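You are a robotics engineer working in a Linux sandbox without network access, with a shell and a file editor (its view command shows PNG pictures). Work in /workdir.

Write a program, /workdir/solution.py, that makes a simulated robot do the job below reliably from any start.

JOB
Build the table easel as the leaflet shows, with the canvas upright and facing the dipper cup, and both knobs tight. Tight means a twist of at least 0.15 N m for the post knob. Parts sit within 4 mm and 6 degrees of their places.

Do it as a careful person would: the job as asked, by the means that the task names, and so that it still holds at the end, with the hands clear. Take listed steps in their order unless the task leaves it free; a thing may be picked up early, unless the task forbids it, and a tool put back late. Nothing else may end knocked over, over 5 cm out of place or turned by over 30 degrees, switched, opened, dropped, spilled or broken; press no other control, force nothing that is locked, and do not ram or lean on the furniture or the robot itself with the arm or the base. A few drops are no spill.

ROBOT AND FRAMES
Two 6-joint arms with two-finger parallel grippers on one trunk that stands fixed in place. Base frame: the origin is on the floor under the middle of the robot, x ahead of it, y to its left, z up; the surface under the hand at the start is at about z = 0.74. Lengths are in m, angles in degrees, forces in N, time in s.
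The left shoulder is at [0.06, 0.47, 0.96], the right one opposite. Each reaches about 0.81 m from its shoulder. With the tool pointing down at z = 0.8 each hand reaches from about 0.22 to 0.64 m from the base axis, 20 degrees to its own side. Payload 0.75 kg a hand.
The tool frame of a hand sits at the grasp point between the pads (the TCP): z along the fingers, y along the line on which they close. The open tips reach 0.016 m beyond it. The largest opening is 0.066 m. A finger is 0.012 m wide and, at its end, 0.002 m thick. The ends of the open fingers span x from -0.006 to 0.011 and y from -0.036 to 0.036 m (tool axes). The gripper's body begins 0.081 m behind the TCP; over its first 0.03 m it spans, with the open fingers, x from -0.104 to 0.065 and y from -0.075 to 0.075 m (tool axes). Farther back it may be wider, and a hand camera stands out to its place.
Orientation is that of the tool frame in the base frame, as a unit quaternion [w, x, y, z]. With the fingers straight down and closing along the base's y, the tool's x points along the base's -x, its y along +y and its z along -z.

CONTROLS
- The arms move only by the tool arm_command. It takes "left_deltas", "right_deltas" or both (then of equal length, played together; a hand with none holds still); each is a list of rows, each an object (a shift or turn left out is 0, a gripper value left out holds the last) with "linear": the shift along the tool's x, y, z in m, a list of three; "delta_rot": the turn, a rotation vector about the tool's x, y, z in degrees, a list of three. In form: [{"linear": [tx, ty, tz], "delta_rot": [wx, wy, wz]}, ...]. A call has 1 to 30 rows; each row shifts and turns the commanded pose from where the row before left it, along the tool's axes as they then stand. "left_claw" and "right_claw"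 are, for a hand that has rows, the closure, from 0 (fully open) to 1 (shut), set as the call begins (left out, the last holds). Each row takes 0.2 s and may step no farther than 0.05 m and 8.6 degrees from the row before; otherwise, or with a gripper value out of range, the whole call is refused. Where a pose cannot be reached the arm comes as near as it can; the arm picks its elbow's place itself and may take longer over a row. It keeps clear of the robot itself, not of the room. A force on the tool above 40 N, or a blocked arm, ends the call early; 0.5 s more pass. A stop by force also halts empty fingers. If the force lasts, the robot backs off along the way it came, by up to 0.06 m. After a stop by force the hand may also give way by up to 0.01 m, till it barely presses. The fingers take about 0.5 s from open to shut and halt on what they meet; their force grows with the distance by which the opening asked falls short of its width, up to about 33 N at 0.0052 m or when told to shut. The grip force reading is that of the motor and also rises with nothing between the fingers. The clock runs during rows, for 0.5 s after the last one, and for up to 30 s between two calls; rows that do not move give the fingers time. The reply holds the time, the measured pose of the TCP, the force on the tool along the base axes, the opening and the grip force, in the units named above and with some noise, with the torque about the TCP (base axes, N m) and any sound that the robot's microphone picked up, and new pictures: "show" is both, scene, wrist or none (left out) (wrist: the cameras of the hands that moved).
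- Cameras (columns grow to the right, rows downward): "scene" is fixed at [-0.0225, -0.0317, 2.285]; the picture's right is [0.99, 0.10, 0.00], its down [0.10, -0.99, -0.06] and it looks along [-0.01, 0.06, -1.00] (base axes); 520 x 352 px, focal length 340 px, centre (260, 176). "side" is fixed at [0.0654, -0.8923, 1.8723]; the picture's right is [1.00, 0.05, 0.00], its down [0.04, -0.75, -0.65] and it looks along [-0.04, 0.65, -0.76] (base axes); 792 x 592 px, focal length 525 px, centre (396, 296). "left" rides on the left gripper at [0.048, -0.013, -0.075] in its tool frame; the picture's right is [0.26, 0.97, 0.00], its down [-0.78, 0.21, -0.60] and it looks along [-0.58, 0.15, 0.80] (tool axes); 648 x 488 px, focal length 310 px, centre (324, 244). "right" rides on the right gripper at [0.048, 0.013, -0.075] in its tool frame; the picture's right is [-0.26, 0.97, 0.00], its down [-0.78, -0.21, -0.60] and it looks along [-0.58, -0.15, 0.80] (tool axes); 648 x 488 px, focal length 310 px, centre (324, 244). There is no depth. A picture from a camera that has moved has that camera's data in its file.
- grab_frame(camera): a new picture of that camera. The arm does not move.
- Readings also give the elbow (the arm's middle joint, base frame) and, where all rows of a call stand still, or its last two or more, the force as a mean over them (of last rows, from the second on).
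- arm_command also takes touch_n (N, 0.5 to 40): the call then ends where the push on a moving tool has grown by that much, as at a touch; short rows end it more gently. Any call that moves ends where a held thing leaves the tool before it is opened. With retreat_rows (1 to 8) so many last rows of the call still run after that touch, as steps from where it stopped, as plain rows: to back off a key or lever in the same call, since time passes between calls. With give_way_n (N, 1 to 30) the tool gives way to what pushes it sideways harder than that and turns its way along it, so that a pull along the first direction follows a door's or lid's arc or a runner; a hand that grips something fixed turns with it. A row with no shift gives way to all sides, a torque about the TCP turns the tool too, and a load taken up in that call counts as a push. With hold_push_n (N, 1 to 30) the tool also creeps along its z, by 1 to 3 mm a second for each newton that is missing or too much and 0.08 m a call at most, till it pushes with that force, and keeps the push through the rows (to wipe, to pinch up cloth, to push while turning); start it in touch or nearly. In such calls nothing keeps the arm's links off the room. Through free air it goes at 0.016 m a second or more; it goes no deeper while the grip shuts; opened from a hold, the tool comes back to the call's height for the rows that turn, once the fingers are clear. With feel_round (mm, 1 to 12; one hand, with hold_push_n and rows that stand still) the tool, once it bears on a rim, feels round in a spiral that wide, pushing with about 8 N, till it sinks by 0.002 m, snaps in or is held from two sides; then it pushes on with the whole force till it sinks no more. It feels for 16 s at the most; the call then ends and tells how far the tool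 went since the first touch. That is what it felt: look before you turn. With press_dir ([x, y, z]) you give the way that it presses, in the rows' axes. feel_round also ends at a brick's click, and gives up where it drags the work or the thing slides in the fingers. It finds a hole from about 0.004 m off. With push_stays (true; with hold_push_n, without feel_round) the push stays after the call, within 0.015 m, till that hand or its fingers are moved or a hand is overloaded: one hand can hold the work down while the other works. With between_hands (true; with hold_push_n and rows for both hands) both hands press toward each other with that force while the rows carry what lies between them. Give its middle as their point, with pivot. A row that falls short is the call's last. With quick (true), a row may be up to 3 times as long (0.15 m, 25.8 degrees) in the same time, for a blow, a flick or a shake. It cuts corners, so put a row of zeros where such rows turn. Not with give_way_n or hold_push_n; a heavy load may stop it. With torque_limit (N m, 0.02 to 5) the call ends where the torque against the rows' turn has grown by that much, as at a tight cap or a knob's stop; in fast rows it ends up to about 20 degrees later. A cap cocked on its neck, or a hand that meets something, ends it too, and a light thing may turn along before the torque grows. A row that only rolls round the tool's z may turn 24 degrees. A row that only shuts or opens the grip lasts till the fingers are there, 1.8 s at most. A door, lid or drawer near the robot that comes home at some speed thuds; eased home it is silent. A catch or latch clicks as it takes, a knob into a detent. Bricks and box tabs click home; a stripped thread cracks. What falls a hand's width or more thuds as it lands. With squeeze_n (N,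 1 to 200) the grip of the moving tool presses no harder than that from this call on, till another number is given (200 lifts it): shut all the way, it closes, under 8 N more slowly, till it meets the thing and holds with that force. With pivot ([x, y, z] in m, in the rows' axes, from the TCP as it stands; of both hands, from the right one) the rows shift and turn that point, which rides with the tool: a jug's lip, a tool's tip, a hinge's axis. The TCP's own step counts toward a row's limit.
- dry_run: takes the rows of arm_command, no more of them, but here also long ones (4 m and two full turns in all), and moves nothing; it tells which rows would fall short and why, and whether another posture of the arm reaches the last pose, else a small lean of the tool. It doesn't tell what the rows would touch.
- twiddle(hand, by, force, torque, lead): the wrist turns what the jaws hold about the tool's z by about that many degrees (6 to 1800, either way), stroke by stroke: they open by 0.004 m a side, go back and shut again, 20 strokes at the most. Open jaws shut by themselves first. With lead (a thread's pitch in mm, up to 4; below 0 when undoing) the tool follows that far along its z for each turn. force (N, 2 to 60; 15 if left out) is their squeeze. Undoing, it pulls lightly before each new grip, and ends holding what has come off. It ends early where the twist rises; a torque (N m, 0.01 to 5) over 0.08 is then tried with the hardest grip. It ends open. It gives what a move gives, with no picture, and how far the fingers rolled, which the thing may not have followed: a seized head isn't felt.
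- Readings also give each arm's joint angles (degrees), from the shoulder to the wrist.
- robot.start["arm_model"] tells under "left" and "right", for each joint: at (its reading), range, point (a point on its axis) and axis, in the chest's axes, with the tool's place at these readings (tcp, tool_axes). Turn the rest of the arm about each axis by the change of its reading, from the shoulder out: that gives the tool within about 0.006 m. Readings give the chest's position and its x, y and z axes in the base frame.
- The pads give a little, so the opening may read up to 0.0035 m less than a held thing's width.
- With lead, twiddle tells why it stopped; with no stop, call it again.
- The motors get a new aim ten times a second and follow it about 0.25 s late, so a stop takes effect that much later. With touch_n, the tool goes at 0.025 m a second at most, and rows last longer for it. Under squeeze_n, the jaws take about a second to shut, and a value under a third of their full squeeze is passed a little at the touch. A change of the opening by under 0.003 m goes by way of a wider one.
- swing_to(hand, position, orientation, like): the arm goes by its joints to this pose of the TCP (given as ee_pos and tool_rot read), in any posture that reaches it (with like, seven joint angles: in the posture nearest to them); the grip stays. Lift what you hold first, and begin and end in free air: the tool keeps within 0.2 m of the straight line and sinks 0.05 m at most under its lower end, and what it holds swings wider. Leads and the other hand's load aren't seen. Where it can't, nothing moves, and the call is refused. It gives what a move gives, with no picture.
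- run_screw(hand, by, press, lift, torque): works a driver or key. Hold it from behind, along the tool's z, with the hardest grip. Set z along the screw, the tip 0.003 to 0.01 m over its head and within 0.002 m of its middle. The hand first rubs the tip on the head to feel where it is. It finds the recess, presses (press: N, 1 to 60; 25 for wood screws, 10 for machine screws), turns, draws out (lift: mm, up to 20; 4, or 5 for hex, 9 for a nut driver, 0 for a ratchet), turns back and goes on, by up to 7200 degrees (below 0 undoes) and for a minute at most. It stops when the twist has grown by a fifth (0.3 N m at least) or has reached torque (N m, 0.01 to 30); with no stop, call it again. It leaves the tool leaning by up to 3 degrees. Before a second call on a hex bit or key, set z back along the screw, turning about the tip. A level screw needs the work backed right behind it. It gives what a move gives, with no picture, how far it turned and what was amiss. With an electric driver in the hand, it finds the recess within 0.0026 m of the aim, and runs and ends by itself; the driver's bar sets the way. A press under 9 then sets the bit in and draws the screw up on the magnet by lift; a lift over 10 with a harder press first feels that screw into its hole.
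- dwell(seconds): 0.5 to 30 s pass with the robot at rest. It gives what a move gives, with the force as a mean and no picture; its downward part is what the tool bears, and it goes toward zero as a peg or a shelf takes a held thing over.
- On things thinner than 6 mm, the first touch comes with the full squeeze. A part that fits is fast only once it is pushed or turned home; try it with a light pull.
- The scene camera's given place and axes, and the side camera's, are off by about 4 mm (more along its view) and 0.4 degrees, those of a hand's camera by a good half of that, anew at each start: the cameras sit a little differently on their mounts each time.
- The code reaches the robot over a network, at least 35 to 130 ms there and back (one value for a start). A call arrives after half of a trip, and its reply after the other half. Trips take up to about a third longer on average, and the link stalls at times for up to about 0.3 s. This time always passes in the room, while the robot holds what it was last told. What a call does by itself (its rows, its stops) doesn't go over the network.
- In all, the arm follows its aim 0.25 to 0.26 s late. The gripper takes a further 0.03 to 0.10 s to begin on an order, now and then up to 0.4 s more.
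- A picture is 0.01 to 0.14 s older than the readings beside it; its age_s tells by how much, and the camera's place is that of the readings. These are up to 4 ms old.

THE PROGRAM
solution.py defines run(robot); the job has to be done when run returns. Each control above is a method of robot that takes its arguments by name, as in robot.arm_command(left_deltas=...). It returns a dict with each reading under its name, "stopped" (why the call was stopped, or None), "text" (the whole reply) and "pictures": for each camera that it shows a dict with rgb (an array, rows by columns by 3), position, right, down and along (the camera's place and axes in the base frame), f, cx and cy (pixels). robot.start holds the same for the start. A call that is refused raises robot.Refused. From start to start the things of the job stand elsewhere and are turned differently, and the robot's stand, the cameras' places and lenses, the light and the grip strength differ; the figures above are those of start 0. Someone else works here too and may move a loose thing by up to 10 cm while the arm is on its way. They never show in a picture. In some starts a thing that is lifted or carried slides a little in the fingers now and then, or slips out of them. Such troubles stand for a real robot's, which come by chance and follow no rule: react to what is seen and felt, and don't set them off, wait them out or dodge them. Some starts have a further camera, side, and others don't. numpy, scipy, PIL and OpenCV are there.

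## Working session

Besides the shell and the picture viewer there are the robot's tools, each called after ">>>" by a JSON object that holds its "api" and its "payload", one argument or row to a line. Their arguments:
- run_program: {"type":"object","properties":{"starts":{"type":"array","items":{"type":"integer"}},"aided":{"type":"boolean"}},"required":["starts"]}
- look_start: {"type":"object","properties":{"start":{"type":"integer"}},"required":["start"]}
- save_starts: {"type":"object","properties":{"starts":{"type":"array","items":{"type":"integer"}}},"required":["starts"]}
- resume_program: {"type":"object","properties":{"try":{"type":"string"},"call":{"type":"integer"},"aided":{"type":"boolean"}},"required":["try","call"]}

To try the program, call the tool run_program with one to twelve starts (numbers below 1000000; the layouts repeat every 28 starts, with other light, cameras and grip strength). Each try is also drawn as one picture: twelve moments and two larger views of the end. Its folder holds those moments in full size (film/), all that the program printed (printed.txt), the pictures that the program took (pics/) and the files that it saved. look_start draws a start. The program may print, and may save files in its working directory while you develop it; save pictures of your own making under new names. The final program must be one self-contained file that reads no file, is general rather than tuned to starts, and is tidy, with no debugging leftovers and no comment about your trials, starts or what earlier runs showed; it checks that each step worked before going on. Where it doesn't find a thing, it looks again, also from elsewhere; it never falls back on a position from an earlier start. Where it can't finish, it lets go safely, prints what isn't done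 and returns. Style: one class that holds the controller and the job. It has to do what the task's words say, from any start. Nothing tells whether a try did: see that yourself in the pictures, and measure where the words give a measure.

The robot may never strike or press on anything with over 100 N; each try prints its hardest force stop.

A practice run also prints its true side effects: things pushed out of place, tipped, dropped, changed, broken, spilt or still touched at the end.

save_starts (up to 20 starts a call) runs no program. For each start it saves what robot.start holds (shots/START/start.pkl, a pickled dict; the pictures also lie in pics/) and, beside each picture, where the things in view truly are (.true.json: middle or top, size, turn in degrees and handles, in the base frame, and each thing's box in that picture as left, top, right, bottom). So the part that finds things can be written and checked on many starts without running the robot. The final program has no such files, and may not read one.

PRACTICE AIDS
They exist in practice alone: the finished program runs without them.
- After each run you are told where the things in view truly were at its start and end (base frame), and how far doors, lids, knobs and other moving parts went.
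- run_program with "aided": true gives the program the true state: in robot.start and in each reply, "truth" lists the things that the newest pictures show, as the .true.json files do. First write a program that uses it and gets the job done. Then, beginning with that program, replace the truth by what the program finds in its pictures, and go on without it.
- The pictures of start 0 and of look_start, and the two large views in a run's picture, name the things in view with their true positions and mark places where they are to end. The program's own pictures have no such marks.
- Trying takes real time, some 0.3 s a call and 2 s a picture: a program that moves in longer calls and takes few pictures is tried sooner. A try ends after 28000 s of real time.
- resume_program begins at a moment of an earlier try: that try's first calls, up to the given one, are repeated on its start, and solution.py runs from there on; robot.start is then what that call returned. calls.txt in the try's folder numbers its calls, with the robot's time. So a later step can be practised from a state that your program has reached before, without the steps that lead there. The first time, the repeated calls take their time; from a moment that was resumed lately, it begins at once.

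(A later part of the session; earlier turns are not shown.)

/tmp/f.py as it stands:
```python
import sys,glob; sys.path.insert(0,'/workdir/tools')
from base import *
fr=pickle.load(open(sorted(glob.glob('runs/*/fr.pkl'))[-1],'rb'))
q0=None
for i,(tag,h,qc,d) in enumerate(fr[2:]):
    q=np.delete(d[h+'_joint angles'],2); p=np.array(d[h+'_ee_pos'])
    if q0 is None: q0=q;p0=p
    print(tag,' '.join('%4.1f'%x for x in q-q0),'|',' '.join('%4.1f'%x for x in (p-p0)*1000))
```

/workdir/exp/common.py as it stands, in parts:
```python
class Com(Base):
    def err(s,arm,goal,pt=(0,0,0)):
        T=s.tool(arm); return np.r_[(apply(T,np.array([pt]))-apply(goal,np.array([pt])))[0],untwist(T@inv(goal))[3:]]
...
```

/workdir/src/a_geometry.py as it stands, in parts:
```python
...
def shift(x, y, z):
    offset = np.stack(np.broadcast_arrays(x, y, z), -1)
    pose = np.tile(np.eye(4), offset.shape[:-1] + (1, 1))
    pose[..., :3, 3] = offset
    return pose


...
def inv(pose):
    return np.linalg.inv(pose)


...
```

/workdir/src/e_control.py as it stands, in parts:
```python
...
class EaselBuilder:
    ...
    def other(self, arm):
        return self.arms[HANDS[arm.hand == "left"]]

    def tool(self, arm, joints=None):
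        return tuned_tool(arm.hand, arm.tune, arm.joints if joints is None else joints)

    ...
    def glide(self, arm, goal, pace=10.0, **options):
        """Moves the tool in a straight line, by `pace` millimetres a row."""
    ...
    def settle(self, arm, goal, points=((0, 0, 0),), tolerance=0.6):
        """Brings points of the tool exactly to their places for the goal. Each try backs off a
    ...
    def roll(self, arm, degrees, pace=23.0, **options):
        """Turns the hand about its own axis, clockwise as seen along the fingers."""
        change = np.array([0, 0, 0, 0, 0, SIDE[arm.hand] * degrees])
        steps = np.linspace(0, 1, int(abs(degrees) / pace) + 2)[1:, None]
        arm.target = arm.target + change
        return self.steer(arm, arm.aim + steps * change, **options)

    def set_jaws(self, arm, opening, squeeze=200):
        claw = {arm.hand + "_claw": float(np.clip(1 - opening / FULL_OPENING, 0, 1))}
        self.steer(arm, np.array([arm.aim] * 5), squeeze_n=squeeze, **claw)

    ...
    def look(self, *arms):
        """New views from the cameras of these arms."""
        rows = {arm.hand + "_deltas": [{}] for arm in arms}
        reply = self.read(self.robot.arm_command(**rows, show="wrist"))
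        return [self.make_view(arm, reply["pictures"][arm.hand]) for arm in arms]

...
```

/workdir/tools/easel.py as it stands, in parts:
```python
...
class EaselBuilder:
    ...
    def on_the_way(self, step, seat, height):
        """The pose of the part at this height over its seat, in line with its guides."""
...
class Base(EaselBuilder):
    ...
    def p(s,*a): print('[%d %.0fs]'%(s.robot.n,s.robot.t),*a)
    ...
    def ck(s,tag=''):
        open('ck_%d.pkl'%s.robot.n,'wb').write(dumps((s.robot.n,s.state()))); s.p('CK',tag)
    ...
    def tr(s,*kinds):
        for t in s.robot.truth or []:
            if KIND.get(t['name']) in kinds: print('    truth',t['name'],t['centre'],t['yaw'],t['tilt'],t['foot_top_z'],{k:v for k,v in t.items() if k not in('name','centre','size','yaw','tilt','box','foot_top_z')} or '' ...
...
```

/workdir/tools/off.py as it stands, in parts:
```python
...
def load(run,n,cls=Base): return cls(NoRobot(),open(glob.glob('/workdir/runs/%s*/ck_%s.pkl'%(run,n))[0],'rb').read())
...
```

```bash
cd /workdir && cat src/f_plan.py src/g_handle.py src/z_main.py; cat exp/common.py exp/e1.py exp/e8.py; cat tools/devlib.py tools/off.py mk.py mkx.sh st py
```

```text
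    # ------------------------------------------------------------ choosing grips

    def rate(self, arm, thing, pose, rise, grips, wanted=True):
        """The cost of each grip, with the wrist bent either way, for taking or leaving the thing at
        this pose by a vertical stroke of `rise`. Infinite where it cannot be done."""
        heights = np.linspace(0, rise, int(rise / 30) + 2)
        stroke = (shift(0, 0, heights) @ pose)[:, None] @ grips.tool
        away = way_out(stroke[0], rise)
        tools = np.concatenate([stroke, [(stroke[0] + away) / 2, away]])
        joints = np.stack([self.solve(arm, tools, bend) for bend in (1, -1)], 1)
        room = slack(joints).min(0)
        usable = wanted & (room > 2) & (np.ptp(joints, axis=0).max(-1) < 90)
        cost = np.full(usable.shape, np.inf)
        if usable.any():
            joints, resting = joints[:, usable], self.body(self.other(arm), PARKED)
            gap = self.clearance(arm, joints, grips.opening, [thing], resting)
            palm = moved_balls(self.tool(arm, joints[0]), HAND_BALLS * (1, SIDE[arm.hand], 1, 1))
            own = gaps(palm, [Record(shape=thing.shape, pose=pose)])
            tight = np.min([gap.min(0), own - 3, gap[-1] - 8], axis=0)
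            cost[usable] = (np.where(tight > 1.5, 0, np.inf) + 3 * np.maximum(8 - tight, 0)
                            + np.maximum(14 - room[usable], 0)
                            + 0.4 * np.maximum(55 - joints[..., 2].min(0), 0))
        return cost

    def options(self, thing, poses, rise, grips):
        """For each arm and each of the poses, the costs of the grips there."""
        return [Record(arm=arm, pose=pose, grips=grips,
                       costs=self.rate(arm, thing, pose, rise, grips) + grips.cost)
                for arm in self.arms.values() for pose in poses]

    def best_move(self, thing, options, pose):
        """The best of the options that also lets the hand take or leave the thing at this pose."""
        best = None
        for arm in self.arms.values():
            own = [option for option in options if option.arm is arm]
            wanted = np.any([np.isfinite(option.costs) for option in own], axis=0)
            if not wanted.any():
                continue
            grips = own[0].grips
            costs = self.rate(arm, thing, pose, LIFT, grips, wanted) + [o.costs for o in own]
            k, up, i = np.unravel_index(costs.argmin(), costs.shape)
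            if costs[k, up, i] < (best.cost if best else np.inf):
                best = Record(arm=arm, thing=thing, goal=own[k].pose, cost=costs[k, up, i],
                              bend=1 - 2 * up, grip=grips.tool[i], opening=grips.opening)
        return best

    def free_spots(self, thing, taboo=()):
        """Poses on the table with room round the thing, the handier ones mostly first."""
        x, y, yaw = grid(range(250, 560, 25), span(400, 25), range(0, 360, 30)).T
        effort = norm(np.c_[x, y] - (thing.pose[:2, 3] + SITE[:2, 3]) / 2)
        order = np.argsort(effort + self.random.uniform(0, 250, len(x)))
        others = without(self.things, thing) + [PLATFORM, *taboo]
        for some in np.array_split(order, 50):
            poses = on_table(x[some], y[some], yaw[some])
            yield from poses[gaps(moved_balls(poses, thing.shape.balls), others) > 22]

    def move_aside(self, thing, onward=None, taboo=()):
        """A move to a free spot on the table, from which one of the onward options is open."""
        taking = self.options(thing, [thing.pose], LIFT, GRIPS[thing.kind])
        moves = []
        for spot in itertools.islice(self.free_spots(thing, taboo), 500):
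            move = self.best_move(thing, taking, spot)
            later = move and onward and self.best_move(thing, onward, spot)
            if later or (move and not onward):
                move.goal, move.cost = spot, move.cost + (later.cost if later else 0)
                moves.append(move)
            if len(moves) == 12:
                break
        return cheapest(moves)

    def plan(self, step):
        """The next move for a step: to the seat if that can be done, else to a better spot."""
        parts = [t for t in self.things if t.kind == step.kind and t.seat is None]
        turns = range(0, 360, max(90, SHAPES[step.kind].period))
        seats = self.foot.pose @ step.seat @ turn(Z, turns)
        grips = SCREWING if step.kind == "knob" else GRIPS[step.kind]
        onward = self.options(parts[0], seats, step.rise, grips)
        move = cheapest(self.best_move(part, onward, part.pose) for part in parts)
        if move:
            move.final = True
        elif step.kind != "post":
            move = cheapest(self.move_aside(part, onward) for part in parts)
            if move:
                move.final = False
        return move

    # ------------------------------------------------------------ taking and leaving

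    def locate(self, thing, views):
        """Finds a thing near its supposed place on the table. Raises LookupError if it is gone."""
        motions = grid(span(8, 1), span(8, 1), 0, 0, 0, span(min(6, thing.shape.period // 16), 1))
        before = thing.pose
        thing.pose = hunt(views, [thing], before, motions, self.things) @ before
        fit(views, [(thing, ON_TABLE)], self.things, (4, 3, 2, 2))
        if thing.support < 0.4:
            thing.pose = before
            raise LookupError(f"the {thing.kind} is not where it was")

    def take(self, move):
        """Closes the hand on the thing as planned."""
        arm, thing = move.arm, move.thing
        self.swing(self.other(arm), PARKED)
        self.set_jaws(arm, move.opening)
        self.swing(arm, self.solve(arm, way_out(thing.pose @ move.grip, LIFT), move.bend))
        self.locate(thing, self.look(arm))
        goal = thing.pose @ move.grip
        self.glide(arm, way_out(goal, LIFT))
        self.glide(arm, shift(0, 0, 3) @ goal, 6)
        self.settle(arm, goal, tolerance=1)
        self.set_jaws(arm, 0)
        if abs(arm.opening + 1 - GRIPS[thing.kind].width) > 3.5:
            self.release(move, LIFT)
            raise LookupError(f"the fingers missed the {thing.kind}")
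        arm.load, arm.grip, arm.hold = thing, move.grip, inv(move.grip)

    def release(self, move, rise):
        arm, move.arm.load = move.arm, None
        self.set_jaws(arm, move.opening)
        self.glide(arm, way_out(self.tool(arm, arm.target), rise), 8)

    def lift(self, arm):
        self.glide(arm, shift(0, 0, LIFT) @ self.tool(arm, arm.target), 5)

    def put_down(self, move):
        """Carries the thing to its spot on the table and leaves it there."""
        arm, thing = move.arm, move.thing
        self.swing(arm, self.solve(arm, shift(0, 0, LIFT) @ move.goal @ inv(arm.hold)))
        self.see_load(arm, self.look(arm))
        for height, pace in ((LIFT, 10), (4, 6), (-1.5, 2)):
            self.glide(arm, shift(0, 0, height) @ move.goal @ inv(arm.hold), pace)
        thing.pose = on_table(*thing.pose[:2, 3], heading(thing.pose))
        self.release(move, LIFT)
        self.locate(thing, self.look(arm))

    def see_load(self, arm, views):
        """Finds how the load lies between the pads, where it can slide and swing but not askew.
        Gives how firmly they hold it."""
        load, pad = arm.load, self.tool(arm) @ shift(*PAD)
        ideal = self.tool(arm) @ inv(arm.grip)
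        slid = untwist(inv(pad) @ load.pose @ inv(ideal) @ pad) * (1, 0, 1, 0, 1, 0)
        load.pose = pad @ twist(slid) @ inv(pad) @ ideal
        firm = BETWEEN_PADS @ carried_over(inv(load.pose) @ pad)
        slides = grid(span(10, 1), 0, span(10, 1), 0, span(14, 1), 0)
        tries = []
        for start in (load.pose, hunt(views, [load], pad, slides, self.things) @ load.pose):
            load.pose = start
            fit(views, [(load, firm)], self.things, (6, 4, 3, 2))
            tries.append((load.support - 0.08 * len(tries), load.pose))
        load.support, load.pose = max(tries, key=lambda result: result[0])
        arm.hold = inv(self.tool(arm)) @ load.pose
        return firm

    def mounted(self, *kinds):
        return [step.part for step in self.steps
                if step.part and (step.kind in kinds or not kinds)]

    def measure(self, arm, watchers):
        """Finds how the load lies in the hand and how the easel stands, as that hand sees them."""
        views, load = self.look(*watchers), arm.load
        self.fit_easel(views, (load, self.see_load(arm, views[:1])))
        arm.hold = inv(self.tool(arm)) @ load.pose

    def fit_easel(self, views, *others):
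        """Finds the foot, the mounted parts and the other things, as the first camera sees them."""
        easel, sideways = [self.foot, *self.mounted()], grid(span(6, .5), span(6, .5), 0, 0, 0, 0)
        self.set_easel(on_table(*self.foot.pose[:2, 3], heading(self.foot.pose)))
        self.set_easel(hunt(views[:1], easel, views[0].pose, sideways, self.things) @ self.foot.pose)
        for view in views[1:]:
            error = hunt([view], easel + [thing for thing, _ in others], view.pose, sideways, self.things)
            view.pose = inv(error) @ view.pose
        loose = [(self.foot, ON_SITE)] + [(part, MOUNTED) for part in easel[1:]]
        fit(views, loose + list(others), self.things, view_holds=[STEADY, ADRIFT][:len(views)])

    def set_easel(self, pose):
        self.foot.pose = pose
        for part in self.mounted():
            part.pose = pose @ part.seat

    # ------------------------------------------------------------ mounting

    def guides(self, step):
        """The things that the part of this step fits into or onto."""
        if step.kind in ("post", "cup"):
            return [self.foot]
        if step.kind == "canvas":
            return self.mounted("ledge")
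        return [post for post in self.mounted("post") if abs(step.seat - post.seat)[0, 3] < 99]

    def on_the_way(self, step, seat, height):
        """The pose of the part at this height over its seat, in line with its guides."""
        pose = shift(0, 0, height) @ seat
        places, offsets = [], []
        for guide in self.guides(step):
            ideal = np.eye(4) if guide is self.foot else guide.seat
            spots = self.fitting_points(step, pose)
            if guide.kind == "post":
                spots = np.array([[*ideal[:2, 3], min(pose[2, 3], STUD_TOP)]])
            places.append(spots)
            offsets.append(apply(inv(self.foot.pose) @ guide.pose @ inv(ideal), spots) - spots)
        places, offsets = np.vstack(places), np.vstack(offsets)
        arms = places[:, 0] - places[:, 0].mean()
        yaw = np.degrees(arms @ offsets[:, 1] / (arms @ arms + 1))
        return self.foot.pose @ shift(*offsets.mean(0)) @ pose @ turn(Z, yaw)

    @staticmethod
    def fitting_points(step, pose):
        """Where the underside of the part meets its guides."""
        reach = {"ledge": 80, "clamp": 80, "rail": 80, "canvas": 60}.get(step.kind, 0)
        return apply(pose, grid((-reach, reach), 10 * (step.kind == "ledge"), 0))

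    def offset(self, step, seat, height, part):
        """How far the part's fitting points are from where they should be at this height."""
        return (self.fitting_points(step, part.pose)
                - self.fitting_points(step, self.on_the_way(step, seat, height)))

    def mount(self, step, move):
        """Carries the part over its seat and lowers it home."""
        arm, helper, part = move.arm, self.other(move.arm), move.thing
        seat = step.seat @ turn(Z, 90 * np.round(heading(inv(self.foot.pose) @ move.goal) / 90))

        def tool_at(height):
            return self.on_the_way(step, seat, height) @ inv(arm.hold)

        if step.kind == "knob":
            seat = seat @ turn(Z, 150 + SIDE[arm.hand] * self.solve(arm, tool_at(0))[5])
        self.swing(arm, self.solve(arm, tool_at(step.rise)))
        stroke = self.solve(arm, np.array([tool_at(h) for h in np.linspace(0, step.rise, 5)]))
        mouth = self.fitting_points(step, self.on_the_way(step, seat, step.entry))
        sight = unit(mouth.mean(0) - (tool_at(step.entry) @ CAMERA[arm.hand])[:3, 3])
        watchers = [arm]
        if self.go_and_see(helper, np.vstack([mouth + (0, 0, 2), mouth + (0, 0, 8)]),
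                           np.array([130, 170, 220]) + norm(mouth[0] - mouth[1]) / 2,
                           (15, 25, 35, 45), sight, self.body(arm, stroke).reshape(-1, 4)):
            watchers.append(helper)
        self.measure(arm, watchers)
        self.glide(arm, tool_at(step.rise))
        self.glide(arm, tool_at(step.entry + 6), 6)
        self.measure(arm, watchers)
        self.settle(arm, tool_at(step.entry + 3), self.fitting_points(step, arm.hold))
        return tool_at, watchers, seat

def run(robot):
    EaselBuilder(robot).run()
class Com(Base):
    def err(s,arm,goal,pt=(0,0,0)):
        T=s.tool(arm); return np.r_[(apply(T,np.array([pt]))-apply(goal,np.array([pt])))[0],untwist(T@inv(goal))[3:]]
    def F(s,arm): return s.robot.last[arm.hand+'_ft_force']
    def look(s,*arms):
        s.looked=EaselBuilder.look(s,*arms); return s.looked
    def locate(s,t,views):
        T=t.pose
        try: EaselBuilder.locate(s,t,views)
        finally: s.p('locate',t.kind,untwist(inv(T)@t.pose),'sup %.2f %.0f'%(t.support,t.shown)); s.show(views,[t])
    def take(s,m):
        s.p('take',m.thing.kind,m.arm.hand,'cost %.1f bend %d tilt %.0f'%(m.cost,m.bend,np.degrees(np.arcsin(-m.grip[2,0]))),m.thing.pose[:3,3]); EaselBuilder.take(s,m); s.p('  grip %.1f'%m.arm.opening,s.robot.last[m.arm.hand+'_grasp_force'],s.err(m.arm,m.thing.pose@m.grip))
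    def fit_easel(s,views,*others):
        F=s.foot.pose; EaselBuilder.fit_easel(s,views,*others); others=[o[0] for o in others]; L=[s.foot,*s.mounted()]
        f=lambda T:' '.join('%.1f'%x for x in untwist(T))
        s.p('  foot',f(inv(F)@s.foot.pose),' '.join('%s %.2f/%.0f'%(x.kind,x.support,x.shown) for x in (L[:3]+L[3:][-1:]+others))); s.show(views,L+list(others))
    def measure(s,arm,watchers):
        H=arm.hold; EaselBuilder.measure(s,arm,watchers); s.p('  hold',untwist(inv(H)@arm.hold).round(1))
    def settle(s,arm,goal,points=((0,0,0),),tolerance=.6):
        n=s.robot.n; EaselBuilder.settle(s,arm,goal,points,tolerance); s.p('  settled in',s.robot.n-n,(apply(s.tool(arm),np.array(points))-apply(goal,np.array(points))).ravel())
    def trial(s,step,hs,end=True):
        while True:
            t=time.process_time(); m=s.plan(step); arm=m.arm; s.p('plan %.1fs'%(time.process_time()-t),m.final,m.goal[:3,3],heading(m.goal)); s.take(m); s.lift(arm)
            if m.final: break
            s.put_down(m); s.ck('relay')
        tool_at,W,seat=s.mount(step,m); s.tr(step.kind)
        for h in hs:
            s.glide(arm,tool_at(h),2.5 if h>step.entry-15 else 5); s.p('h',h,s.offset(step,seat,h,m.thing).ravel().round(1),s.F(arm))
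        s.measure(arm,W); s.tr(step.kind); t=m.thing
        if not end: s.m=m; s.seat=seat; s.ck('held'); return m
        s.release(m,step.rise); t.seat=seat; step.part=t; t.pose=s.foot.pose@seat
        v=s.look(*W); s.fit_easel(v); s.p('seen',untwist(inv(s.foot.pose@seat)@t.pose),t.support); s.tr(step.kind,'foot'); s.note_foot(v); s.p(s.calibrate()[-4:]); s.ck(step.kind)
class Dev(Base):
    def main(s):
        print(os.getcwd(),os.path.exists('/workdir/NOTES.md'))
        for t in s.robot.truth:
            if t['name'] in KIND: s.things.append(new_thing(KIND[t['name']],tpose(t)))
        print([t.kind for t in s.things])
        s.foot=s.get('foot')[0]; views=[]
        for arm in s.arms.values(): s.swing(arm,PARKED); s.p(arm.joints-PARKED,s.tool(arm)[:3,3])
        for arm in s.arms.values():
            J,E=s.viewpoints(arm,s.foot.pose[:3,3],(340,380),(50,60,70,80,89))
            ok=s.body(arm,J)[...,2].min(1)>975; J=J[ok]; print(len(J))
            pick=[J[np.argmin(abs(J-arm.joints).sum(1))]]
            for k in range(7): pick.append(J[norm((J[:,None]-np.array(pick))*(1,1,1,.6,.8,.4)).min(1).argmax()])
            while pick:
                q=pick.pop(int(np.argmin([abs(q-arm.joints).sum() for q in pick]))); t0=s.robot.t
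                s.swing(arm,q); v=s.look(arm)[0]; views.append(v)
                f=new_thing('foot',s.foot.pose); rel=inv(v.pose)@f.pose
                for sp,mv in((span(8,2),span(8,.5)),(span(1.5,.5),span(1,.25))):
                    g=grid(mv,mv,sp); rel=inv(v.pose)@f.pose; ax=unit(rel[:3,3])
                    hunt([v],f,v.pose@twist(np.c_[0*g,g[:,:2],0*g[:,0]])@twist(np.c_[0*g,g[:,2:]*ax])@rel,[])
                fit([v],[(f,UNKNOWN)],[],(8,6,4,3,2,2),view_play=(.25,.07))
                s.p(q,arm.joints-q,'%.1fs'%(s.robot.t-t0),'sup %.2f shown %.0f'%(f.support,f.shown),untwist(inv(s.foot.pose)@f.pose)); s.show([v],[f])
                if f.support>.5: s.sightings.append(Record(hand=v.hand,joints=v.joints,group=0,foot=s.foot.pose,seen=inv(v.pose)@f.pose,trust=np.linalg.cholesky(inv(f.doubt)).T))
            s.swing(arm,PARKED)
        print(s.calibrate())
        for arm in s.arms.values(): print(arm.tune)
        print(untwist(s.foot.pose)); s.tr('foot')
class Dev(Com):
    def kn(s):
        for t in s.robot.truth:
            if t['name']=='post knob' and t['centre'][2]>.8: return t['centre'],t['yaw'],t['tilt']
    def main(s):
        st=leaflet_steps()
        for a,b in zip(s.steps,st):
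            b.part=a.part
            if a.kind=='clamp': a.part.seat=a.part.seat.copy(); a.part.seat[2,3]=b.seat[2,3]
        s.steps=st; s.set_easel(s.foot.pose)
        step=s.steps[8]; m=s.plan(step); arm=m.arm; s.take(m); s.lift(arm); o=s.other(arm)
        at,W,seat=s.mount(step,m); s.p(s.kn(),arm.joints)
        for h in (8,5):
            s.glide(arm,at(h),1.5); s.look(o); s.p('h',h,s.offset(step,seat,h,m.thing)[0].round(1),s.F(arm),s.kn())
        s.m=m; s.seat=seat; s.ck('on stud')
        for k in range(8):
            r=s.roll(arm,300,torque_limit=.2); s.look(o); s.p('roll',arm.joints[5],arm.aim[5],s.offset(step,seat,0,m.thing)[0].round(1),s.F(arm),r['left_wrist_torque'],r.get('heard'),s.kn())
            if r['stopped']: break
            arm.load=None; s.set_jaws(arm,38); s.roll(arm,-300); s.glide(arm,shift(0,0,-.8)@s.tool(arm,arm.target)); s.set_jaws(arm,0); s.p('   regrip',arm.opening,s.tool(arm)[:3,3]); arm.load=m.thing; s.ck()
        s.tr('foot')

# ================= DEV =================
import pickle, io, time, os, base64, traceback
np.set_printoptions(suppress=True, linewidth=200, precision=2)
KIND={'easel foot':'foot','easel post':'post','square collar':'collar','grooved ledge':'ledge','landscape canvas':'canvas','clamp bar':'clamp','head rail':'rail','dipper cup':'cup','post knob':'knob','canvas rest':'rest','post holder':'holder'}
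class Proxy:
    def __init__(s,robot,n=0): s.r=robot; s.start=robot.start; s.Refused=robot.Refused; s.n=n; s.log=[]; s.truth=robot.start.get('truth'); s.t=robot.start['time']; s.ctl=None; s.last=robot.start
    def __getattr__(s,name):
        def call(**k):
            d=getattr(s.r,name)(**k); s.n+=1; s.last=d
            if d.get('truth'): s.truth=d['truth']
            s.t=d.get('time',s.t)
            if d.get('stopped'): print('   STOPPED',s.n,name,d['stopped'])
            s.log.append((s.n,name,k,{a:b for a,b in d.items() if a not in('pictures','truth')}))
            return d
        return call
class Pk(pickle.Pickler):
    def persistent_id(s,o):
        for k,v in SHAPES.items():
            if o is v: return k
class Un(pickle.Unpickler):
    def persistent_load(s,k): return SHAPES[k]
def dumps(o):
    f=io.BytesIO(); Pk(f).dump(o); return f.getvalue()
def loads(b): return Un(io.BytesIO(b)).load()
def tpose(t): return shift(*(np.array(t['centre'])*1000-[0,0,t['size'][2]*500]))@turn(Z,t['yaw'])
def draw(view,things,scene,z=1):
    im=cv2.resize(np.clip(view.image[...,::-1],0,255).astype(np.uint8),None,fx=z,fy=z,interpolation=cv2.INTER_CUBIC)
    for t in things:
        for p in (outline(view,t,scene).pixels+.5)*z-.5: cv2.circle(im,(int(p[0]*16),int(p[1]*16)),10+3*z,(0,0,255),-1,cv2.LINE_AA,4)
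    return im
class Base(EaselBuilder):
    def __init__(s,robot,state=None):
        s.moves=[]; s.meta=[]
        if state:
            n,d=loads(state); s.__dict__.update(d); s.robot=Proxy(robot,n)
            if 'left_ee_pos' in robot.start: s.read(robot.start)
        else: EaselBuilder.__init__(s,Proxy(robot))
    def p(s,*a): print('[%d %.0fs]'%(s.robot.n,s.robot.t),*a)
    def state(s): return {k:v for k,v in s.__dict__.items() if k not in('robot','moves','meta','looked')}
    def ck(s,tag=''):
        open('ck_%d.pkl'%s.robot.n,'wb').write(dumps((s.robot.n,s.state()))); s.p('CK',tag)
    def steer(s,arm,aims,**o):
        q0=arm.joints; a0=arm.aim; r=EaselBuilder.steer(s,arm,aims,**o); s.moves.append((s.robot.n,'steer',arm.hand,q0,a0,np.array(aims),arm.joints,arm.load and arm.load.kind)); return r
    def swing_leg(s,arm,joints):
        q0=arm.joints; a0=arm.aim
        try: EaselBuilder.swing_leg(s,arm,joints)
        except s.robot.Refused as e: s.p('REFUSED',q0,joints,e); raise
        s.moves.append((s.robot.n,'swing',arm.hand,q0,a0,arm.aim[None],arm.joints,arm.load and arm.load.kind))
    def make_view(s,arm,picture):
        v=EaselBuilder.make_view(s,arm,picture); v.n=s.robot.n
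        s.meta.append(dumps(dict(n=v.n,hand=v.hand,joints=v.joints,pose=v.pose,balls=v.balls,opening=arm.opening,tune=arm.tune,things=[(t.kind,t.pose) for t in s.things],truth=s.robot.last.get('truth'))))
        return v
    def show(s,views,things,tag='',z=1):
        cv2.imwrite('dbg_%03d%s.jpg'%(views[0].n,tag),np.hstack([draw(v,things,s.things,z) for v in views]))
    def tr(s,*kinds):
        for t in s.robot.truth or []:
            if KIND.get(t['name']) in kinds: print('    truth',t['name'],t['centre'],t['yaw'],t['tilt'],t['foot_top_z'],{k:v for k,v in t.items() if k not in('name','centre','size','yaw','tilt','box','foot_top_z')} or '')
    def get(s,kind): return [t for t in s.things if t.kind==kind]
    def finish(s):
        pickle.dump((s.moves,s.meta,s.robot.log),open('trace.pkl','wb'))
def run(robot):
    c=Dev(robot,base64.b64decode(STATE) if STATE else None); t=time.time()
    try: c.main()
    except Exception: traceback.print_exc(file=__import__('sys').stdout)
    finally: c.ck('end'); c.finish(); print('real %.0f s cpu %.0f'%(time.time()-t,time.process_time()))
import sys,glob; sys.path.insert(0,'/workdir/tools')
from easel import *
class NoRobot:
    start={'time':0}; Refused=Exception
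def load(run,n,cls=Base): return cls(NoRobot(),open(glob.glob('/workdir/runs/%s*/ck_%s.pkl'%(run,n))[0],'rb').read())
def views(run,c=None):
    d=glob.glob('/workdir/runs/%s*'%run)[0]; out=[]
    F={h:sorted((f for f in glob.glob(d+'/pics/*_%s.png'%h)),key=lambda f:int(f.split('/')[-1].split('_')[0])) for h in HANDS}
    for b in pickle.load(open(d+'/trace.pkl','rb'))[1]:
        m=loads(b); v=Record(**m); out.append(v)
    for v in out[::-1]: v.file=F[v.hand].pop()
    return out
def ready(v,tune=None):
    tune=v.tune if tune is None else tune
    v.rgb=cv2.imread(v.file)[...,::-1]; v.image=cv2.GaussianBlur(v.rgb.astype(np.float32),(0,0),.7); v.focal=309.7; v.centre=np.array([323.5,243.5]); v.maps=None
    mount=tuned_mount(v.hand,tune); v.pose=tuned_tool(v.hand,tune,v.joints)@mount; v.free=finger_free(v,mount,v.opening); return v
#!/usr/bin/env python3
"""mk.py [exp.py [run call]] -> solution.py ; without args: the final file"""
import sys,glob,base64,os
os.chdir('/workdir')
parts=sorted(glob.glob('src/*.py')); src=''.join(open(f).read() for f in parts)
open('tools/easel.py','w').write(src+open('tools/devlib.py').read())
if len(sys.argv)>1:
    st=''
    if len(sys.argv)>3: st=base64.b64encode(open(glob.glob('runs/%s*/ck_%s.pkl'%(sys.argv[2],sys.argv[3]))[0],'rb').read()).decode()
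    src+=open('tools/devlib.py').read()+open(sys.argv[1]).read()+'\nSTATE=%r\n'%st
compile(src,'solution.py','exec'); open('solution.py','w').write(src)
#!/bin/bash
cd /workdir; f=$1; shift; cat exp/common.py exp/$f.py > /tmp/exp.py; ./mk.py /tmp/exp.py "$@"
#!/usr/bin/env python3
import cv2,numpy as np,glob,sys,os
d=glob.glob('/workdir/runs/%s*'%sys.argv[1])[0]
if len(sys.argv)==2: print(sorted(os.path.basename(f)[4:-4] for f in glob.glob(d+'/dbg_*'))); sys.exit()
ims=[cv2.imread(glob.glob(d+'/dbg_*%s.jpg'%n.zfill(3))[0]) for n in sys.argv[2:]]
T=[im[:,i:i+648] for im in ims for i in range(0,im.shape[1],648)]
if len(T)%2: T.append(0*T[0])
cv2.imwrite('/workdir/view/a.png',np.vstack([np.hstack(T[i:i+2]) for i in range(0,len(T),2)]))
#!/bin/bash
cd /workdir; rm -f view/a.png; PYTHONPATH=$PYTHONPATH:/workdir/tools exec python3 "$@"
```

```bash
cd /workdir && ls runs/ && ls runs/029*/ runs/029*/film runs/029*/pics && cat runs/029*/printed.txt | cut -c1-260 && tail -30 runs/029*/calls.txt
```

```text
003_start0
004_start11
005_start9
006_start2
007_start2
008_start2
009_start2
010_start2
011_start2
012_start2
013_start2
014_start2
015_start2
016_start2
017_start2
018_start2
019_start2
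020_start2
021_start2
022_start2
023_start2
024_start2
025_start2
026_start2
027_start2
028_start2
029_start2
runs/029_start2/:
calls.txt
ck_461.pkl
ck_467.pkl
ck_473.pkl
ck_479.pkl
ck_485.pkl
ck_486.pkl
dbg_438.jpg
dbg_450.jpg
dbg_453.jpg
film
film.png
pics
printed.txt
solution.py
trace.pkl

runs/029_start2/film:
00_521s.png
01_550s.png
02_550s.png
03_581s.png
04_612s.png
05_660s.png
06_660s.png
07_695s.png
08_732s.png
09_771s.png
10_771s.png
11_780s.png

runs/029_start2/pics:
497_left.json
497_left.png
500_left.json
500_left.png
513_left.json
513_left.png
513_right.json
513_right.png
516_left.json
516_left.png
516_right.json
516_right.png
522_right.json
522_right.png
524_right.json
524_right.png
527_right.json
527_right.png
533_right.json
533_right.png
539_right.json
539_right.png
545_right.json
545_right.png
[435 690s] take knob left cost 11.7 bend 1 tilt 0 [425.29 150.32 740.09]
[438 694s] locate knob [-0.36 -0.68  0.24  0.01 -0.03 -3.3 ] sup 0.77 53
[442 700s]   settled in 2 [-0.03  0.32 -0.65]
[443 702s]   grip 24.8 20.6 [ 0.27  0.31 -0.83  0.14 -0.29  0.11]
[450 714s]   foot -1.5 -0.2 -0.5 -0.5 0.2 0.1 foot 0.88/35 post 0.00/0 post 0.86/19 rail 0.79/77 knob 0.76/68
[450 714s]   hold [-0.8 -0.5 -2.   0.  -1.8  0. ]
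[453 718s]   foot 0.3 -0.2 -1.4 0.1 -0.2 0.1 foot 0.88/30 post 0.00/0 post 0.76/15 rail 0.79/70 knob 0.90/66
[453 718s]   hold [ 0.4  0.   0.5 -0.1 -0.4  0. ]
[457 724s]   settled in 4 [ 0.06 -0.25  0.48  0.06 -0.25  0.48]
[457 724s] ([0.365, 0.08, 0.971], -81.0, 2) [ 51.84  31.31  59.75  -0.89  92.73 150.51]
[459 727s] h 8 [-0.2  0.1 -0.2] [1.8, -1.1, 2.3] ([0.365, 0.08, 0.963], -81.0, 2)
[461 729s] h 5 [ 0.4 -1.   1.2] [2.5, -3.0, 10.3] ([0.366, 0.079, 0.962], -81.0, 1)
[461 729s] CK on stud
[463 733s] roll -149.0259736320641 -149.39497951893003 [ 1.1 -1.7  4.7] [-0.3, 0.0, 5.3] [-0.09, -0.06, 0.01] None ([0.366, 0.079, 0.961], -20.0, 1)
[467 741s]    regrip 25.0 [371.77  81.8  967.54]
[467 741s] CK 
[469 745s] roll -149.07543267938055 -149.3925282218214 [ 0.6 -0.7 -0.4] [0.8, -1.2, 2.4] [0.0, -0.01, 0.03] None ([0.366, 0.08, 0.96], 43.0, 1)
[473 753s]    regrip 24.8 [370.96  81.98 966.13]
[473 753s] CK 
[475 757s] roll -148.76061705488056 -149.39008353052242 [ 0.6 -0.1 -1.6] [0.7, 0.4, 0.2] [-0.17, -0.11, 0.1] None ([0.367, 0.08, 0.96], 107.0, 1)
[479 764s]    regrip 24.400000000000002 [371.26  81.77 966.14]
[479 764s] CK 
[481 768s] roll -148.35528508645837 -149.38764534638102 [ 1.5 -0.6 -1.6] [2.0, -3.0, 4.6] [-0.13, -0.06, 0.15] None ([0.368, 0.08, 0.959], 173.0, 1)
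[485 777s]    regrip 0.1 [362.5   74.06 965.38]
[485 777s] CK 
Traceback (most recent call last):
  File "solution.py", line 1212, in run
    try: c.main()
         ~~~~~~^^
  File "solution.py", line 1263, in main
    r=s.roll(arm,300,torque_limit=.2); s.look(o); s.p('roll',arm.joints[5],arm.aim[5],s.offset(step,seat,0,m.thing)[0].round(1),s.F(arm),r['left_wrist_torque'],r.get('heard'),s.kn())
  File "solution.py", line 809, in roll
    return self.steer(arm, arm.aim + steps * change, **options)
           ~~~~~~~~~~^^^^^^^^^^^^^^^^^^^^^^^^^^^^^^^^^^^^^^^^^^
  File "solution.py", line 1192, in steer
    q0=arm.joints; a0=arm.aim; r=EaselBuilder.steer(s,arm,aims,**o); s.moves.append((s.robot.n,'steer',arm.hand,q0,a0,np.array(aims),arm.joints,arm.load and arm.load.kind)); return r
                                 ~~~~~~~~~~~~~~~~~~^^^^^^^^^^^^^^^^
  File "solution.py", line 756, in steer
    reply = self.take_note(arm, self.robot.arm_command(**part, **options))
  File "solution.py", line 768, in take_note
    raise LookupError(f"the {lost.kind} slipped out of the fingers")
LookupError: the knob slipped out of the fingers
[486 780s] CK end
real 206 s cpu 8
457 724.4 s arm_command
458 726.0 s arm_command
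459 726.7 s arm_command
460 727.9 s arm_command
461 728.6 s arm_command
462 732.0 s arm_command
463 732.7 s arm_command
464 734.9 s arm_command
465 738.3 s arm_command
466 739.0 s arm_command
467 740.8 s arm_command
468 744.1 s arm_command
469 744.9 s arm_command
470 746.7 s arm_command
471 750.0 s arm_command
472 750.7 s arm_command
473 752.7 s arm_command
474 756.0 s arm_command
475 756.8 s arm_command
476 758.5 s arm_command
477 761.9 s arm_command
478 762.6 s arm_command
479 764.4 s arm_command
480 767.7 s arm_command
481 768.5 s arm_command
482 771.1 s arm_command
483 774.4 s arm_command
484 775.2 s arm_command
485 776.9 s arm_command
486 780.4 s arm_command
```

View /workdir/start0/pics/000_side.png

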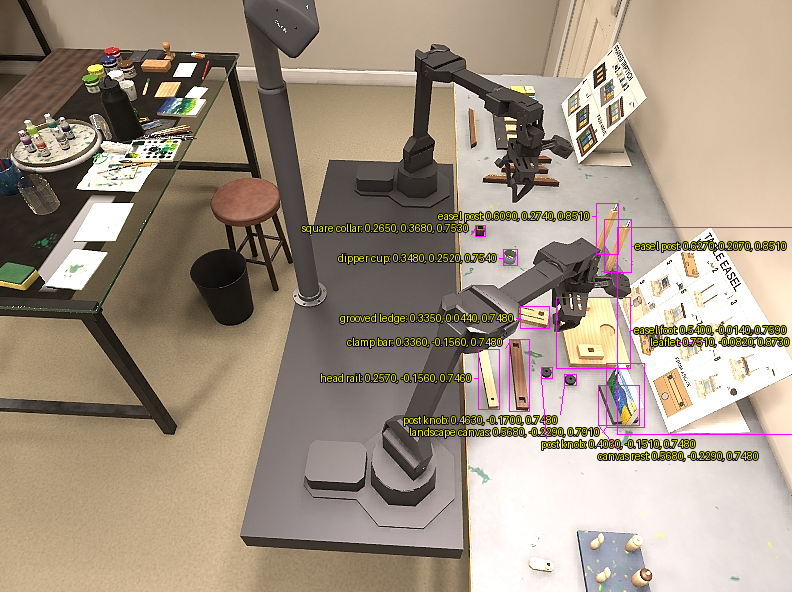

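```bash
cd /workdir && cat > /tmp/a.py <<'E'
from off import *
import glob
F=['522','524','527','533','539','545']
ims=[]
for f in F:
    im=cv2.imread('runs/029_start2/pics/%s_right.png'%f)
    ims.append(im)
cv2.imwrite('view/a.png',np.vstack([np.hstack([cv2.resize(i[60:260,200:440],None,fx=2.2,fy=2.2,interpolation=cv2.INTER_CUBIC) for i in ims[k:k+3]]) for k in (0,3)]))
m,meta,log=pickle.load(open('runs/029_start2/trace.pkl','rb'))
for n,name,k,d in log:
    if n>=461: print(n,{a:b for a,b in k.items() if 'deltas' not in a},np.array(d['left_ee_pos'])*1000,d['left_joint angles'],d['left_ft_force'],d['left_wrist_torque'],d['left_gripper_width'],d['left_grasp_force'],d['stopped'])
print(log[-2][3]['text'])
E
./py /tmp/a.py
```

```text
461 {'show': 'wrist'} [367.9  83.  970.7] [51.8, 31.5, 0.0, 61.4, -0.9, 90.7, 150.5] [2.5, -3.0, 10.3] [0.12, 0.09, -0.07] 0.0248 21.1 None
462 {'torque_limit': 0.2} [368.7  83.1 969.2] [51.7, 31.5, 0.0, 61.7, -0.8, 90.3, -149.0] [0.7, -1.8, 6.1] [-0.09, -0.06, 0.01] 0.0248 20.7 None
463 {'show': 'wrist'} [368.6  83.1 969.2] [51.7, 31.5, 0.0, 61.7, -0.8, 90.3, -149.1] [-0.3, 0.0, 5.3] [-0.12, -0.05, 0.04] 0.0248 20.8 None
464 {'squeeze_n': 200, 'left_claw': 0.4242424242424242} [368.7  83.1 969.2] [51.8, 31.4, 0.0, 61.7, -0.8, 90.3, -149.1] [1.2, -2.0, 1.8] [0.01, 0.08, 0.0] 0.038 0.0 None
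465 {} [367.1  83.7 964.9] [51.7, 31.7, 0.0, 62.0, -0.5, 90.4, 150.1] [1.6, -1.6, 0.6] [0.03, 0.06, 0.03] 0.038 0.1 None
466 {} [367.2  83.8 964.9] [51.7, 31.8, 0.0, 62.0, -0.6, 90.4, 150.5] [-0.5, 1.3, 0.7] [-0.04, 0.02, -0.02] 0.038 0.1 None
467 {'squeeze_n': 200, 'left_claw': 1.0} [367.2  84.  964.8] [51.7, 31.8, 0.0, 62.0, -0.6, 90.4, 150.5] [-1.9, 1.8, 0.3] [-0.12, -0.09, 0.02] 0.025 20.9 None
468 {'torque_limit': 0.2} [368.3  84.  964.3] [51.7, 31.8, 0.0, 62.1, -0.7, 90.2, -148.8] [0.1, -0.5, 1.3] [0.0, -0.01, 0.03] 0.025 20.7 None
469 {'show': 'wrist'} [368.3  84.  964.2] [51.7, 31.8, 0.0, 62.1, -0.7, 90.2, -149.1] [0.8, -1.2, 2.4] [0.04, 0.02, 0.0] 0.025 21.0 None
470 {'squeeze_n': 200, 'left_claw': 0.4242424242424242} [368.1  84.2 964.1] [51.7, 31.8, 0.0, 62.1, -0.7, 90.3, -149.3] [-1.3, 2.0, 0.2] [-0.15, -0.05, 0.01] 0.0378 0.2 None
471 {} [366.4  84.1 963.5] [51.7, 31.8, 0.0, 62.2, -0.5, 90.3, 150.1] [0.0, -0.4, 0.5] [0.06, 0.04, 0.0] 0.0378 0.0 None
472 {} [366.7  83.7 963.4] [51.7, 31.8, 0.0, 62.2, -0.5, 90.2, 150.2] [-0.1, -1.1, 0.9] [0.1, 0.05, 0.01] 0.0378 0.1 None
473 {'squeeze_n': 200, 'left_claw': 1.0} [366.4  84.2 963.4] [51.7, 31.8, 0.0, 62.2, -0.5, 90.4, 150.6] [-3.4, 3.4, 0.7] [-0.09, -0.08, -0.05] 0.0248 21.1 None
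474 {'torque_limit': 0.2} [368.3  84.6 963.1] [51.6, 31.8, 0.0, 62.2, -0.7, 90.0, -148.3] [-1.0, 1.9, -0.4] [-0.17, -0.11, 0.1] 0.0246 21.1 None
475 {'show': 'wrist'} [368.3  84.6 963. ] [51.6, 31.8, 0.0, 62.3, -0.7, 90.0, -148.8] [0.7, 0.4, 0.2] [-0.06, -0.1, 0.11] 0.0247 20.2 None
476 {'squeeze_n': 200, 'left_claw': 0.4242424242424242} [370.   86.3 963.1] [51.4, 31.8, 0.0, 62.3, -0.7, 90.0, -149.3] [2.1, -0.4, 5.1] [-0.02, 0.06, 0.03] 0.0372 0.0 None
477 {} [366.5  83.8 963.6] [51.7, 31.8, 0.0, 62.2, -0.4, 90.2, 150.0] [-2.0, 1.7, -0.8] [-0.07, -0.01, 0.0] 0.0377 0.0 None
478 {} [366.6  83.8 963.6] [51.7, 31.8, 0.0, 62.2, -0.4, 90.2, 150.3] [-0.5, 0.4, 0.2] [0.0, 0.08, -0.02] 0.0377 0.0 None
479 {'squeeze_n': 200, 'left_claw': 1.0} [366.7  84.  963.4] [51.8, 31.8, 0.0, 62.3, -0.6, 90.2, 150.6] [0.6, -0.7, 2.8] [-0.02, 0.16, 0.0] 0.0244 21.5 None
480 {'torque_limit': 0.2} [369.2  84.1 963. ] [51.6, 31.8, 0.0, 62.3, -0.7, 89.7, -148.2] [2.3, -3.2, 4.7] [-0.13, -0.06, 0.15] 0.0243 21.3 None
481 {'show': 'wrist'} [369.1  84.1 963. ] [51.6, 31.8, 0.0, 62.4, -0.7, 89.7, -148.4] [2.0, -3.0, 4.6] [-0.12, -0.06, 0.11] 0.0243 20.9 None
482 {'squeeze_n': 200, 'left_claw': 0.4242424242424242} [370.6  85.4 963.1] [51.4, 31.7, 0.0, 62.4, -0.8, 89.7, -148.3] [1.5, -1.0, 2.8] [0.01, 0.06, 0.01] 0.0381 0.0 None
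483 {} [356.5  75.7 962.4] [53.1, 31.7, 0.0, 62.6, -0.1, 89.8, 149.6] [-2.4, -2.7, 2.0] [0.1, 0.04, -0.14] 0.038 0.0 None
484 {} [356.5  75.6 962.5] [53.1, 31.7, 0.0, 62.6, -0.1, 89.8, 149.7] [-2.5, -3.2, 2.5] [0.13, 0.02, -0.16] 0.038 0.0 None
485 {'squeeze_n': 200, 'left_claw': 1.0} [358.   76.4 962.5] [52.9, 31.7, 0.0, 62.6, -0.1, 89.6, 150.3] [-0.7, -3.7, 3.7] [0.05, 0.03, 0.04] 0.0001 16.5 None
486 {'torque_limit': 0.2} [365.2  83.7 961.3] [52.0, 31.7, 0.0, 62.8, -0.7, 89.8, -149.1] [-0.3, -0.3, 1.4] [0.06, 0.02, 0.03] 0.0001 16.2 None
time: 776.9
left_ee_pos: [0.358, 0.0764, 0.9625]
left_tool_rot: [-0.008, 0.751, -0.66, -0.033]
left_ft_force: [-0.7, -3.7, 3.7]
left_mean force: [-0.85, -3.28, 2.74]
left_wrist_torque: [0.05, 0.03, 0.04]
left_gripper_width: 0.0001
left_grasp_force: 16.5
left_joint angles: [52.9, 31.7, 0.0, 62.6, -0.1, 89.6, 150.3]
left_elbow: [0.1858, 0.3048, 1.1842]
right_ee_pos: [0.3085, -0.0208, 1.0207]
right_tool_rot: [0.328, -0.583, 0.735, 0.111]
right_ft_force: [-0.2, 0.3, 0.4]
right_mean force: [0.08, -0.2, 0.2]
right_wrist_torque: [0.04, -0.03, -0.01]
right_gripper_width: 0.0397
right_grasp_force: 0.0
right_joint angles: [62.4, 6.7, 0.0, 98.4, -6.0, 34.7, -10.8]
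right_elbow: [0.1061, -0.386, 1.2501]
left joints allow a turn about the tool's z of: [320.0, -20.0]
chest position: [-0.0001, -0.0, 0.9599]
chest axes: [[1.0, 0.0, 0.0001], [0.0, 1.0, 0.0], [-0.0001, 0.0, 1.0]]
```

View /workdir/view/a.png

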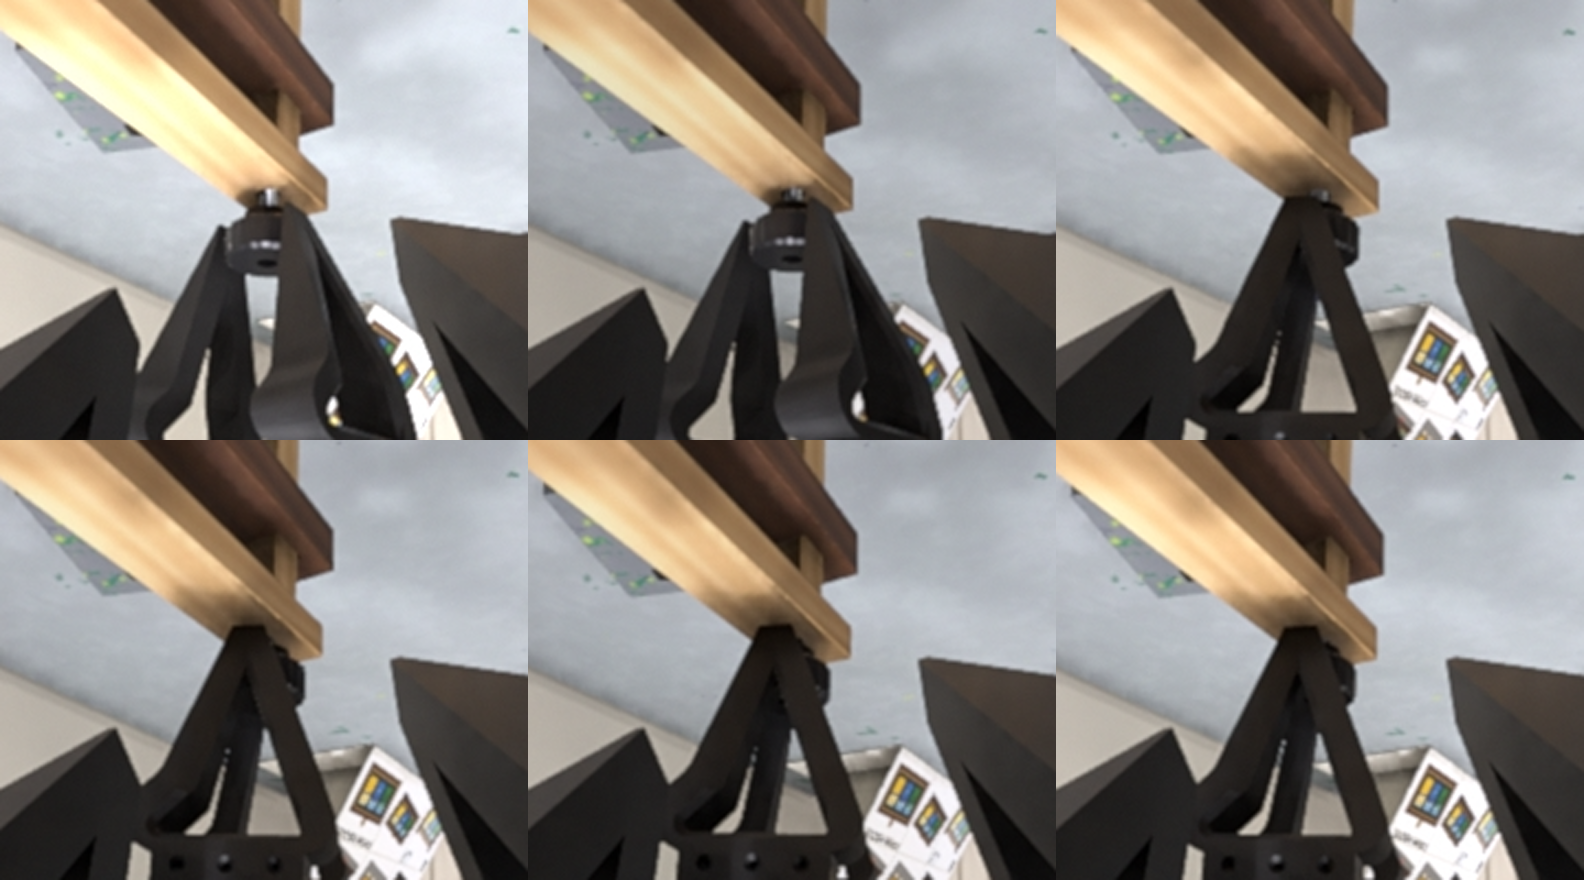

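View /workdir/runs/029_start2/film.png

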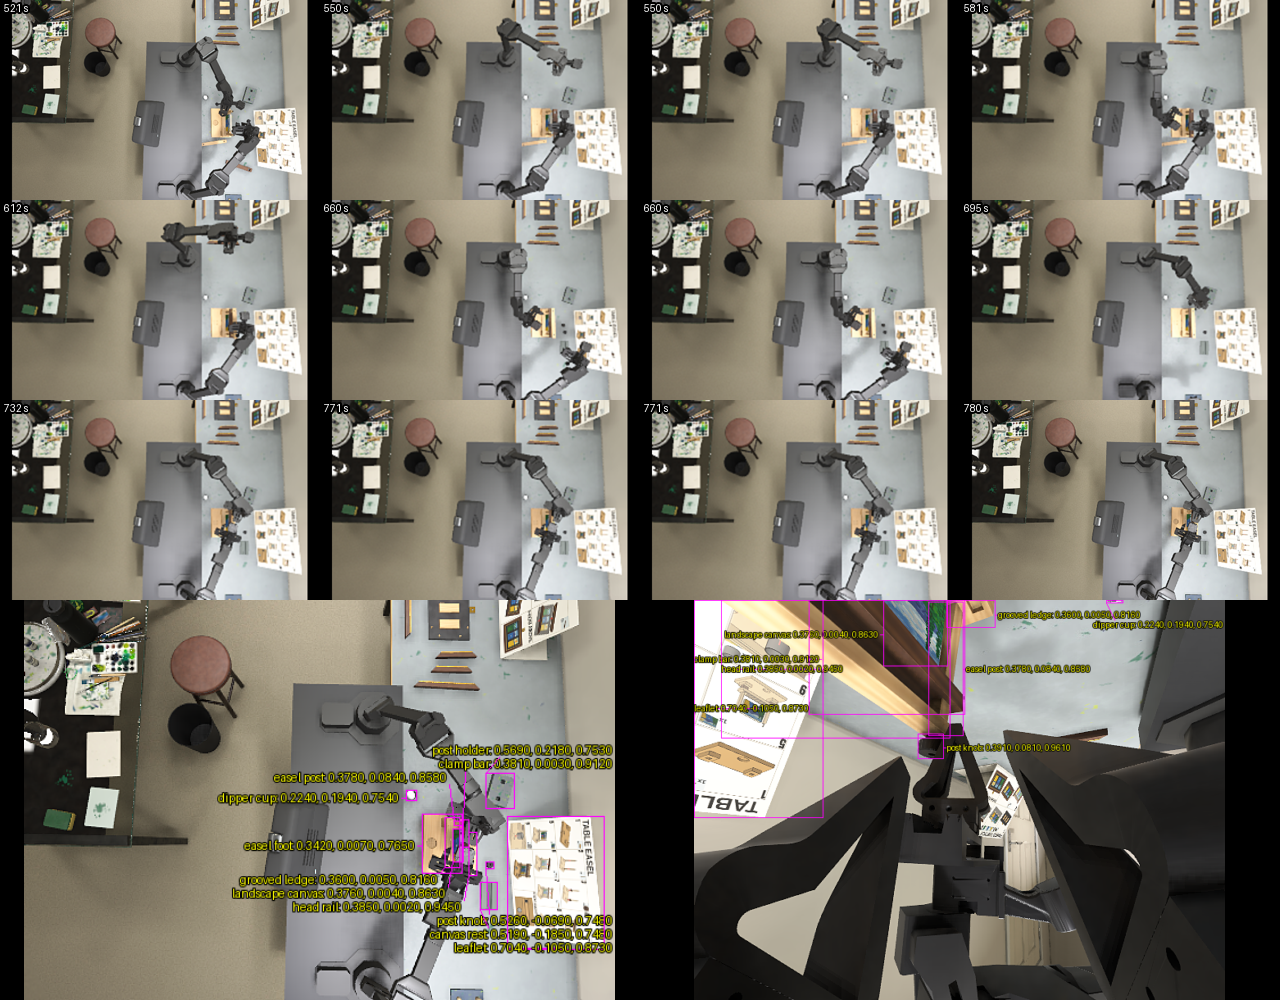

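```bash
cd /workdir && cat > exp/e9.py <<'E'
class Dev(Com):
    def kn(s):
        for t in s.robot.truth:
            if t['name']=='post knob' and t['centre'][2]>.8: return t['centre'],t['yaw'],t['tilt']
    def ft(s):
        for t in s.robot.truth:
            if t['name']=='head rail': return t['centre'],t['yaw'],t['tilt']
    def main(s):
        step=s.steps[8]; m=s.m; arm=m.arm; seat=s.seat; o=s.other(arm); knob=m.thing
        goal=s.on_the_way(step,seat,3)@inv(arm.hold)
        print(arm.hold,goal)
        for k in range(10):
            if k<5:
                r=s.roll(arm,300,torque_limit=.2); s.p('roll',arm.joints[5],arm.aim[5],s.tool(arm)[:3,3],s.F(arm),r['left_wrist_torque'])
            else:
                for j in range(10):
                    r=s.roll(arm,30,pace=8,torque_limit=.2); s.p('roll %.2f'%(arm.joints[5]-arm.aim[5]),s.tool(arm)[:3,3],s.F(arm),r['left_wrist_torque'][2])
                    if r['stopped']: break
            s.look(o); s.p(s.kn(),s.ft())
            if r['stopped']: print(r['text']); s.ck('stop'); break
            arm.load=None; s.set_jaws(arm,44); s.glide(arm,shift(0,0,10)@s.tool(arm,arm.target)); s.roll(arm,-300); s.p('  back',s.err(arm,goal)); s.settle(arm,goal,tolerance=1); s.set_jaws(arm,0); s.p('   regrip',arm.opening,s.err(arm,goal)); arm.load=m.thing; s.ck()
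        s.tr('foot')
E
./mkx.sh e9 029 461
```

```text
(no output)
```

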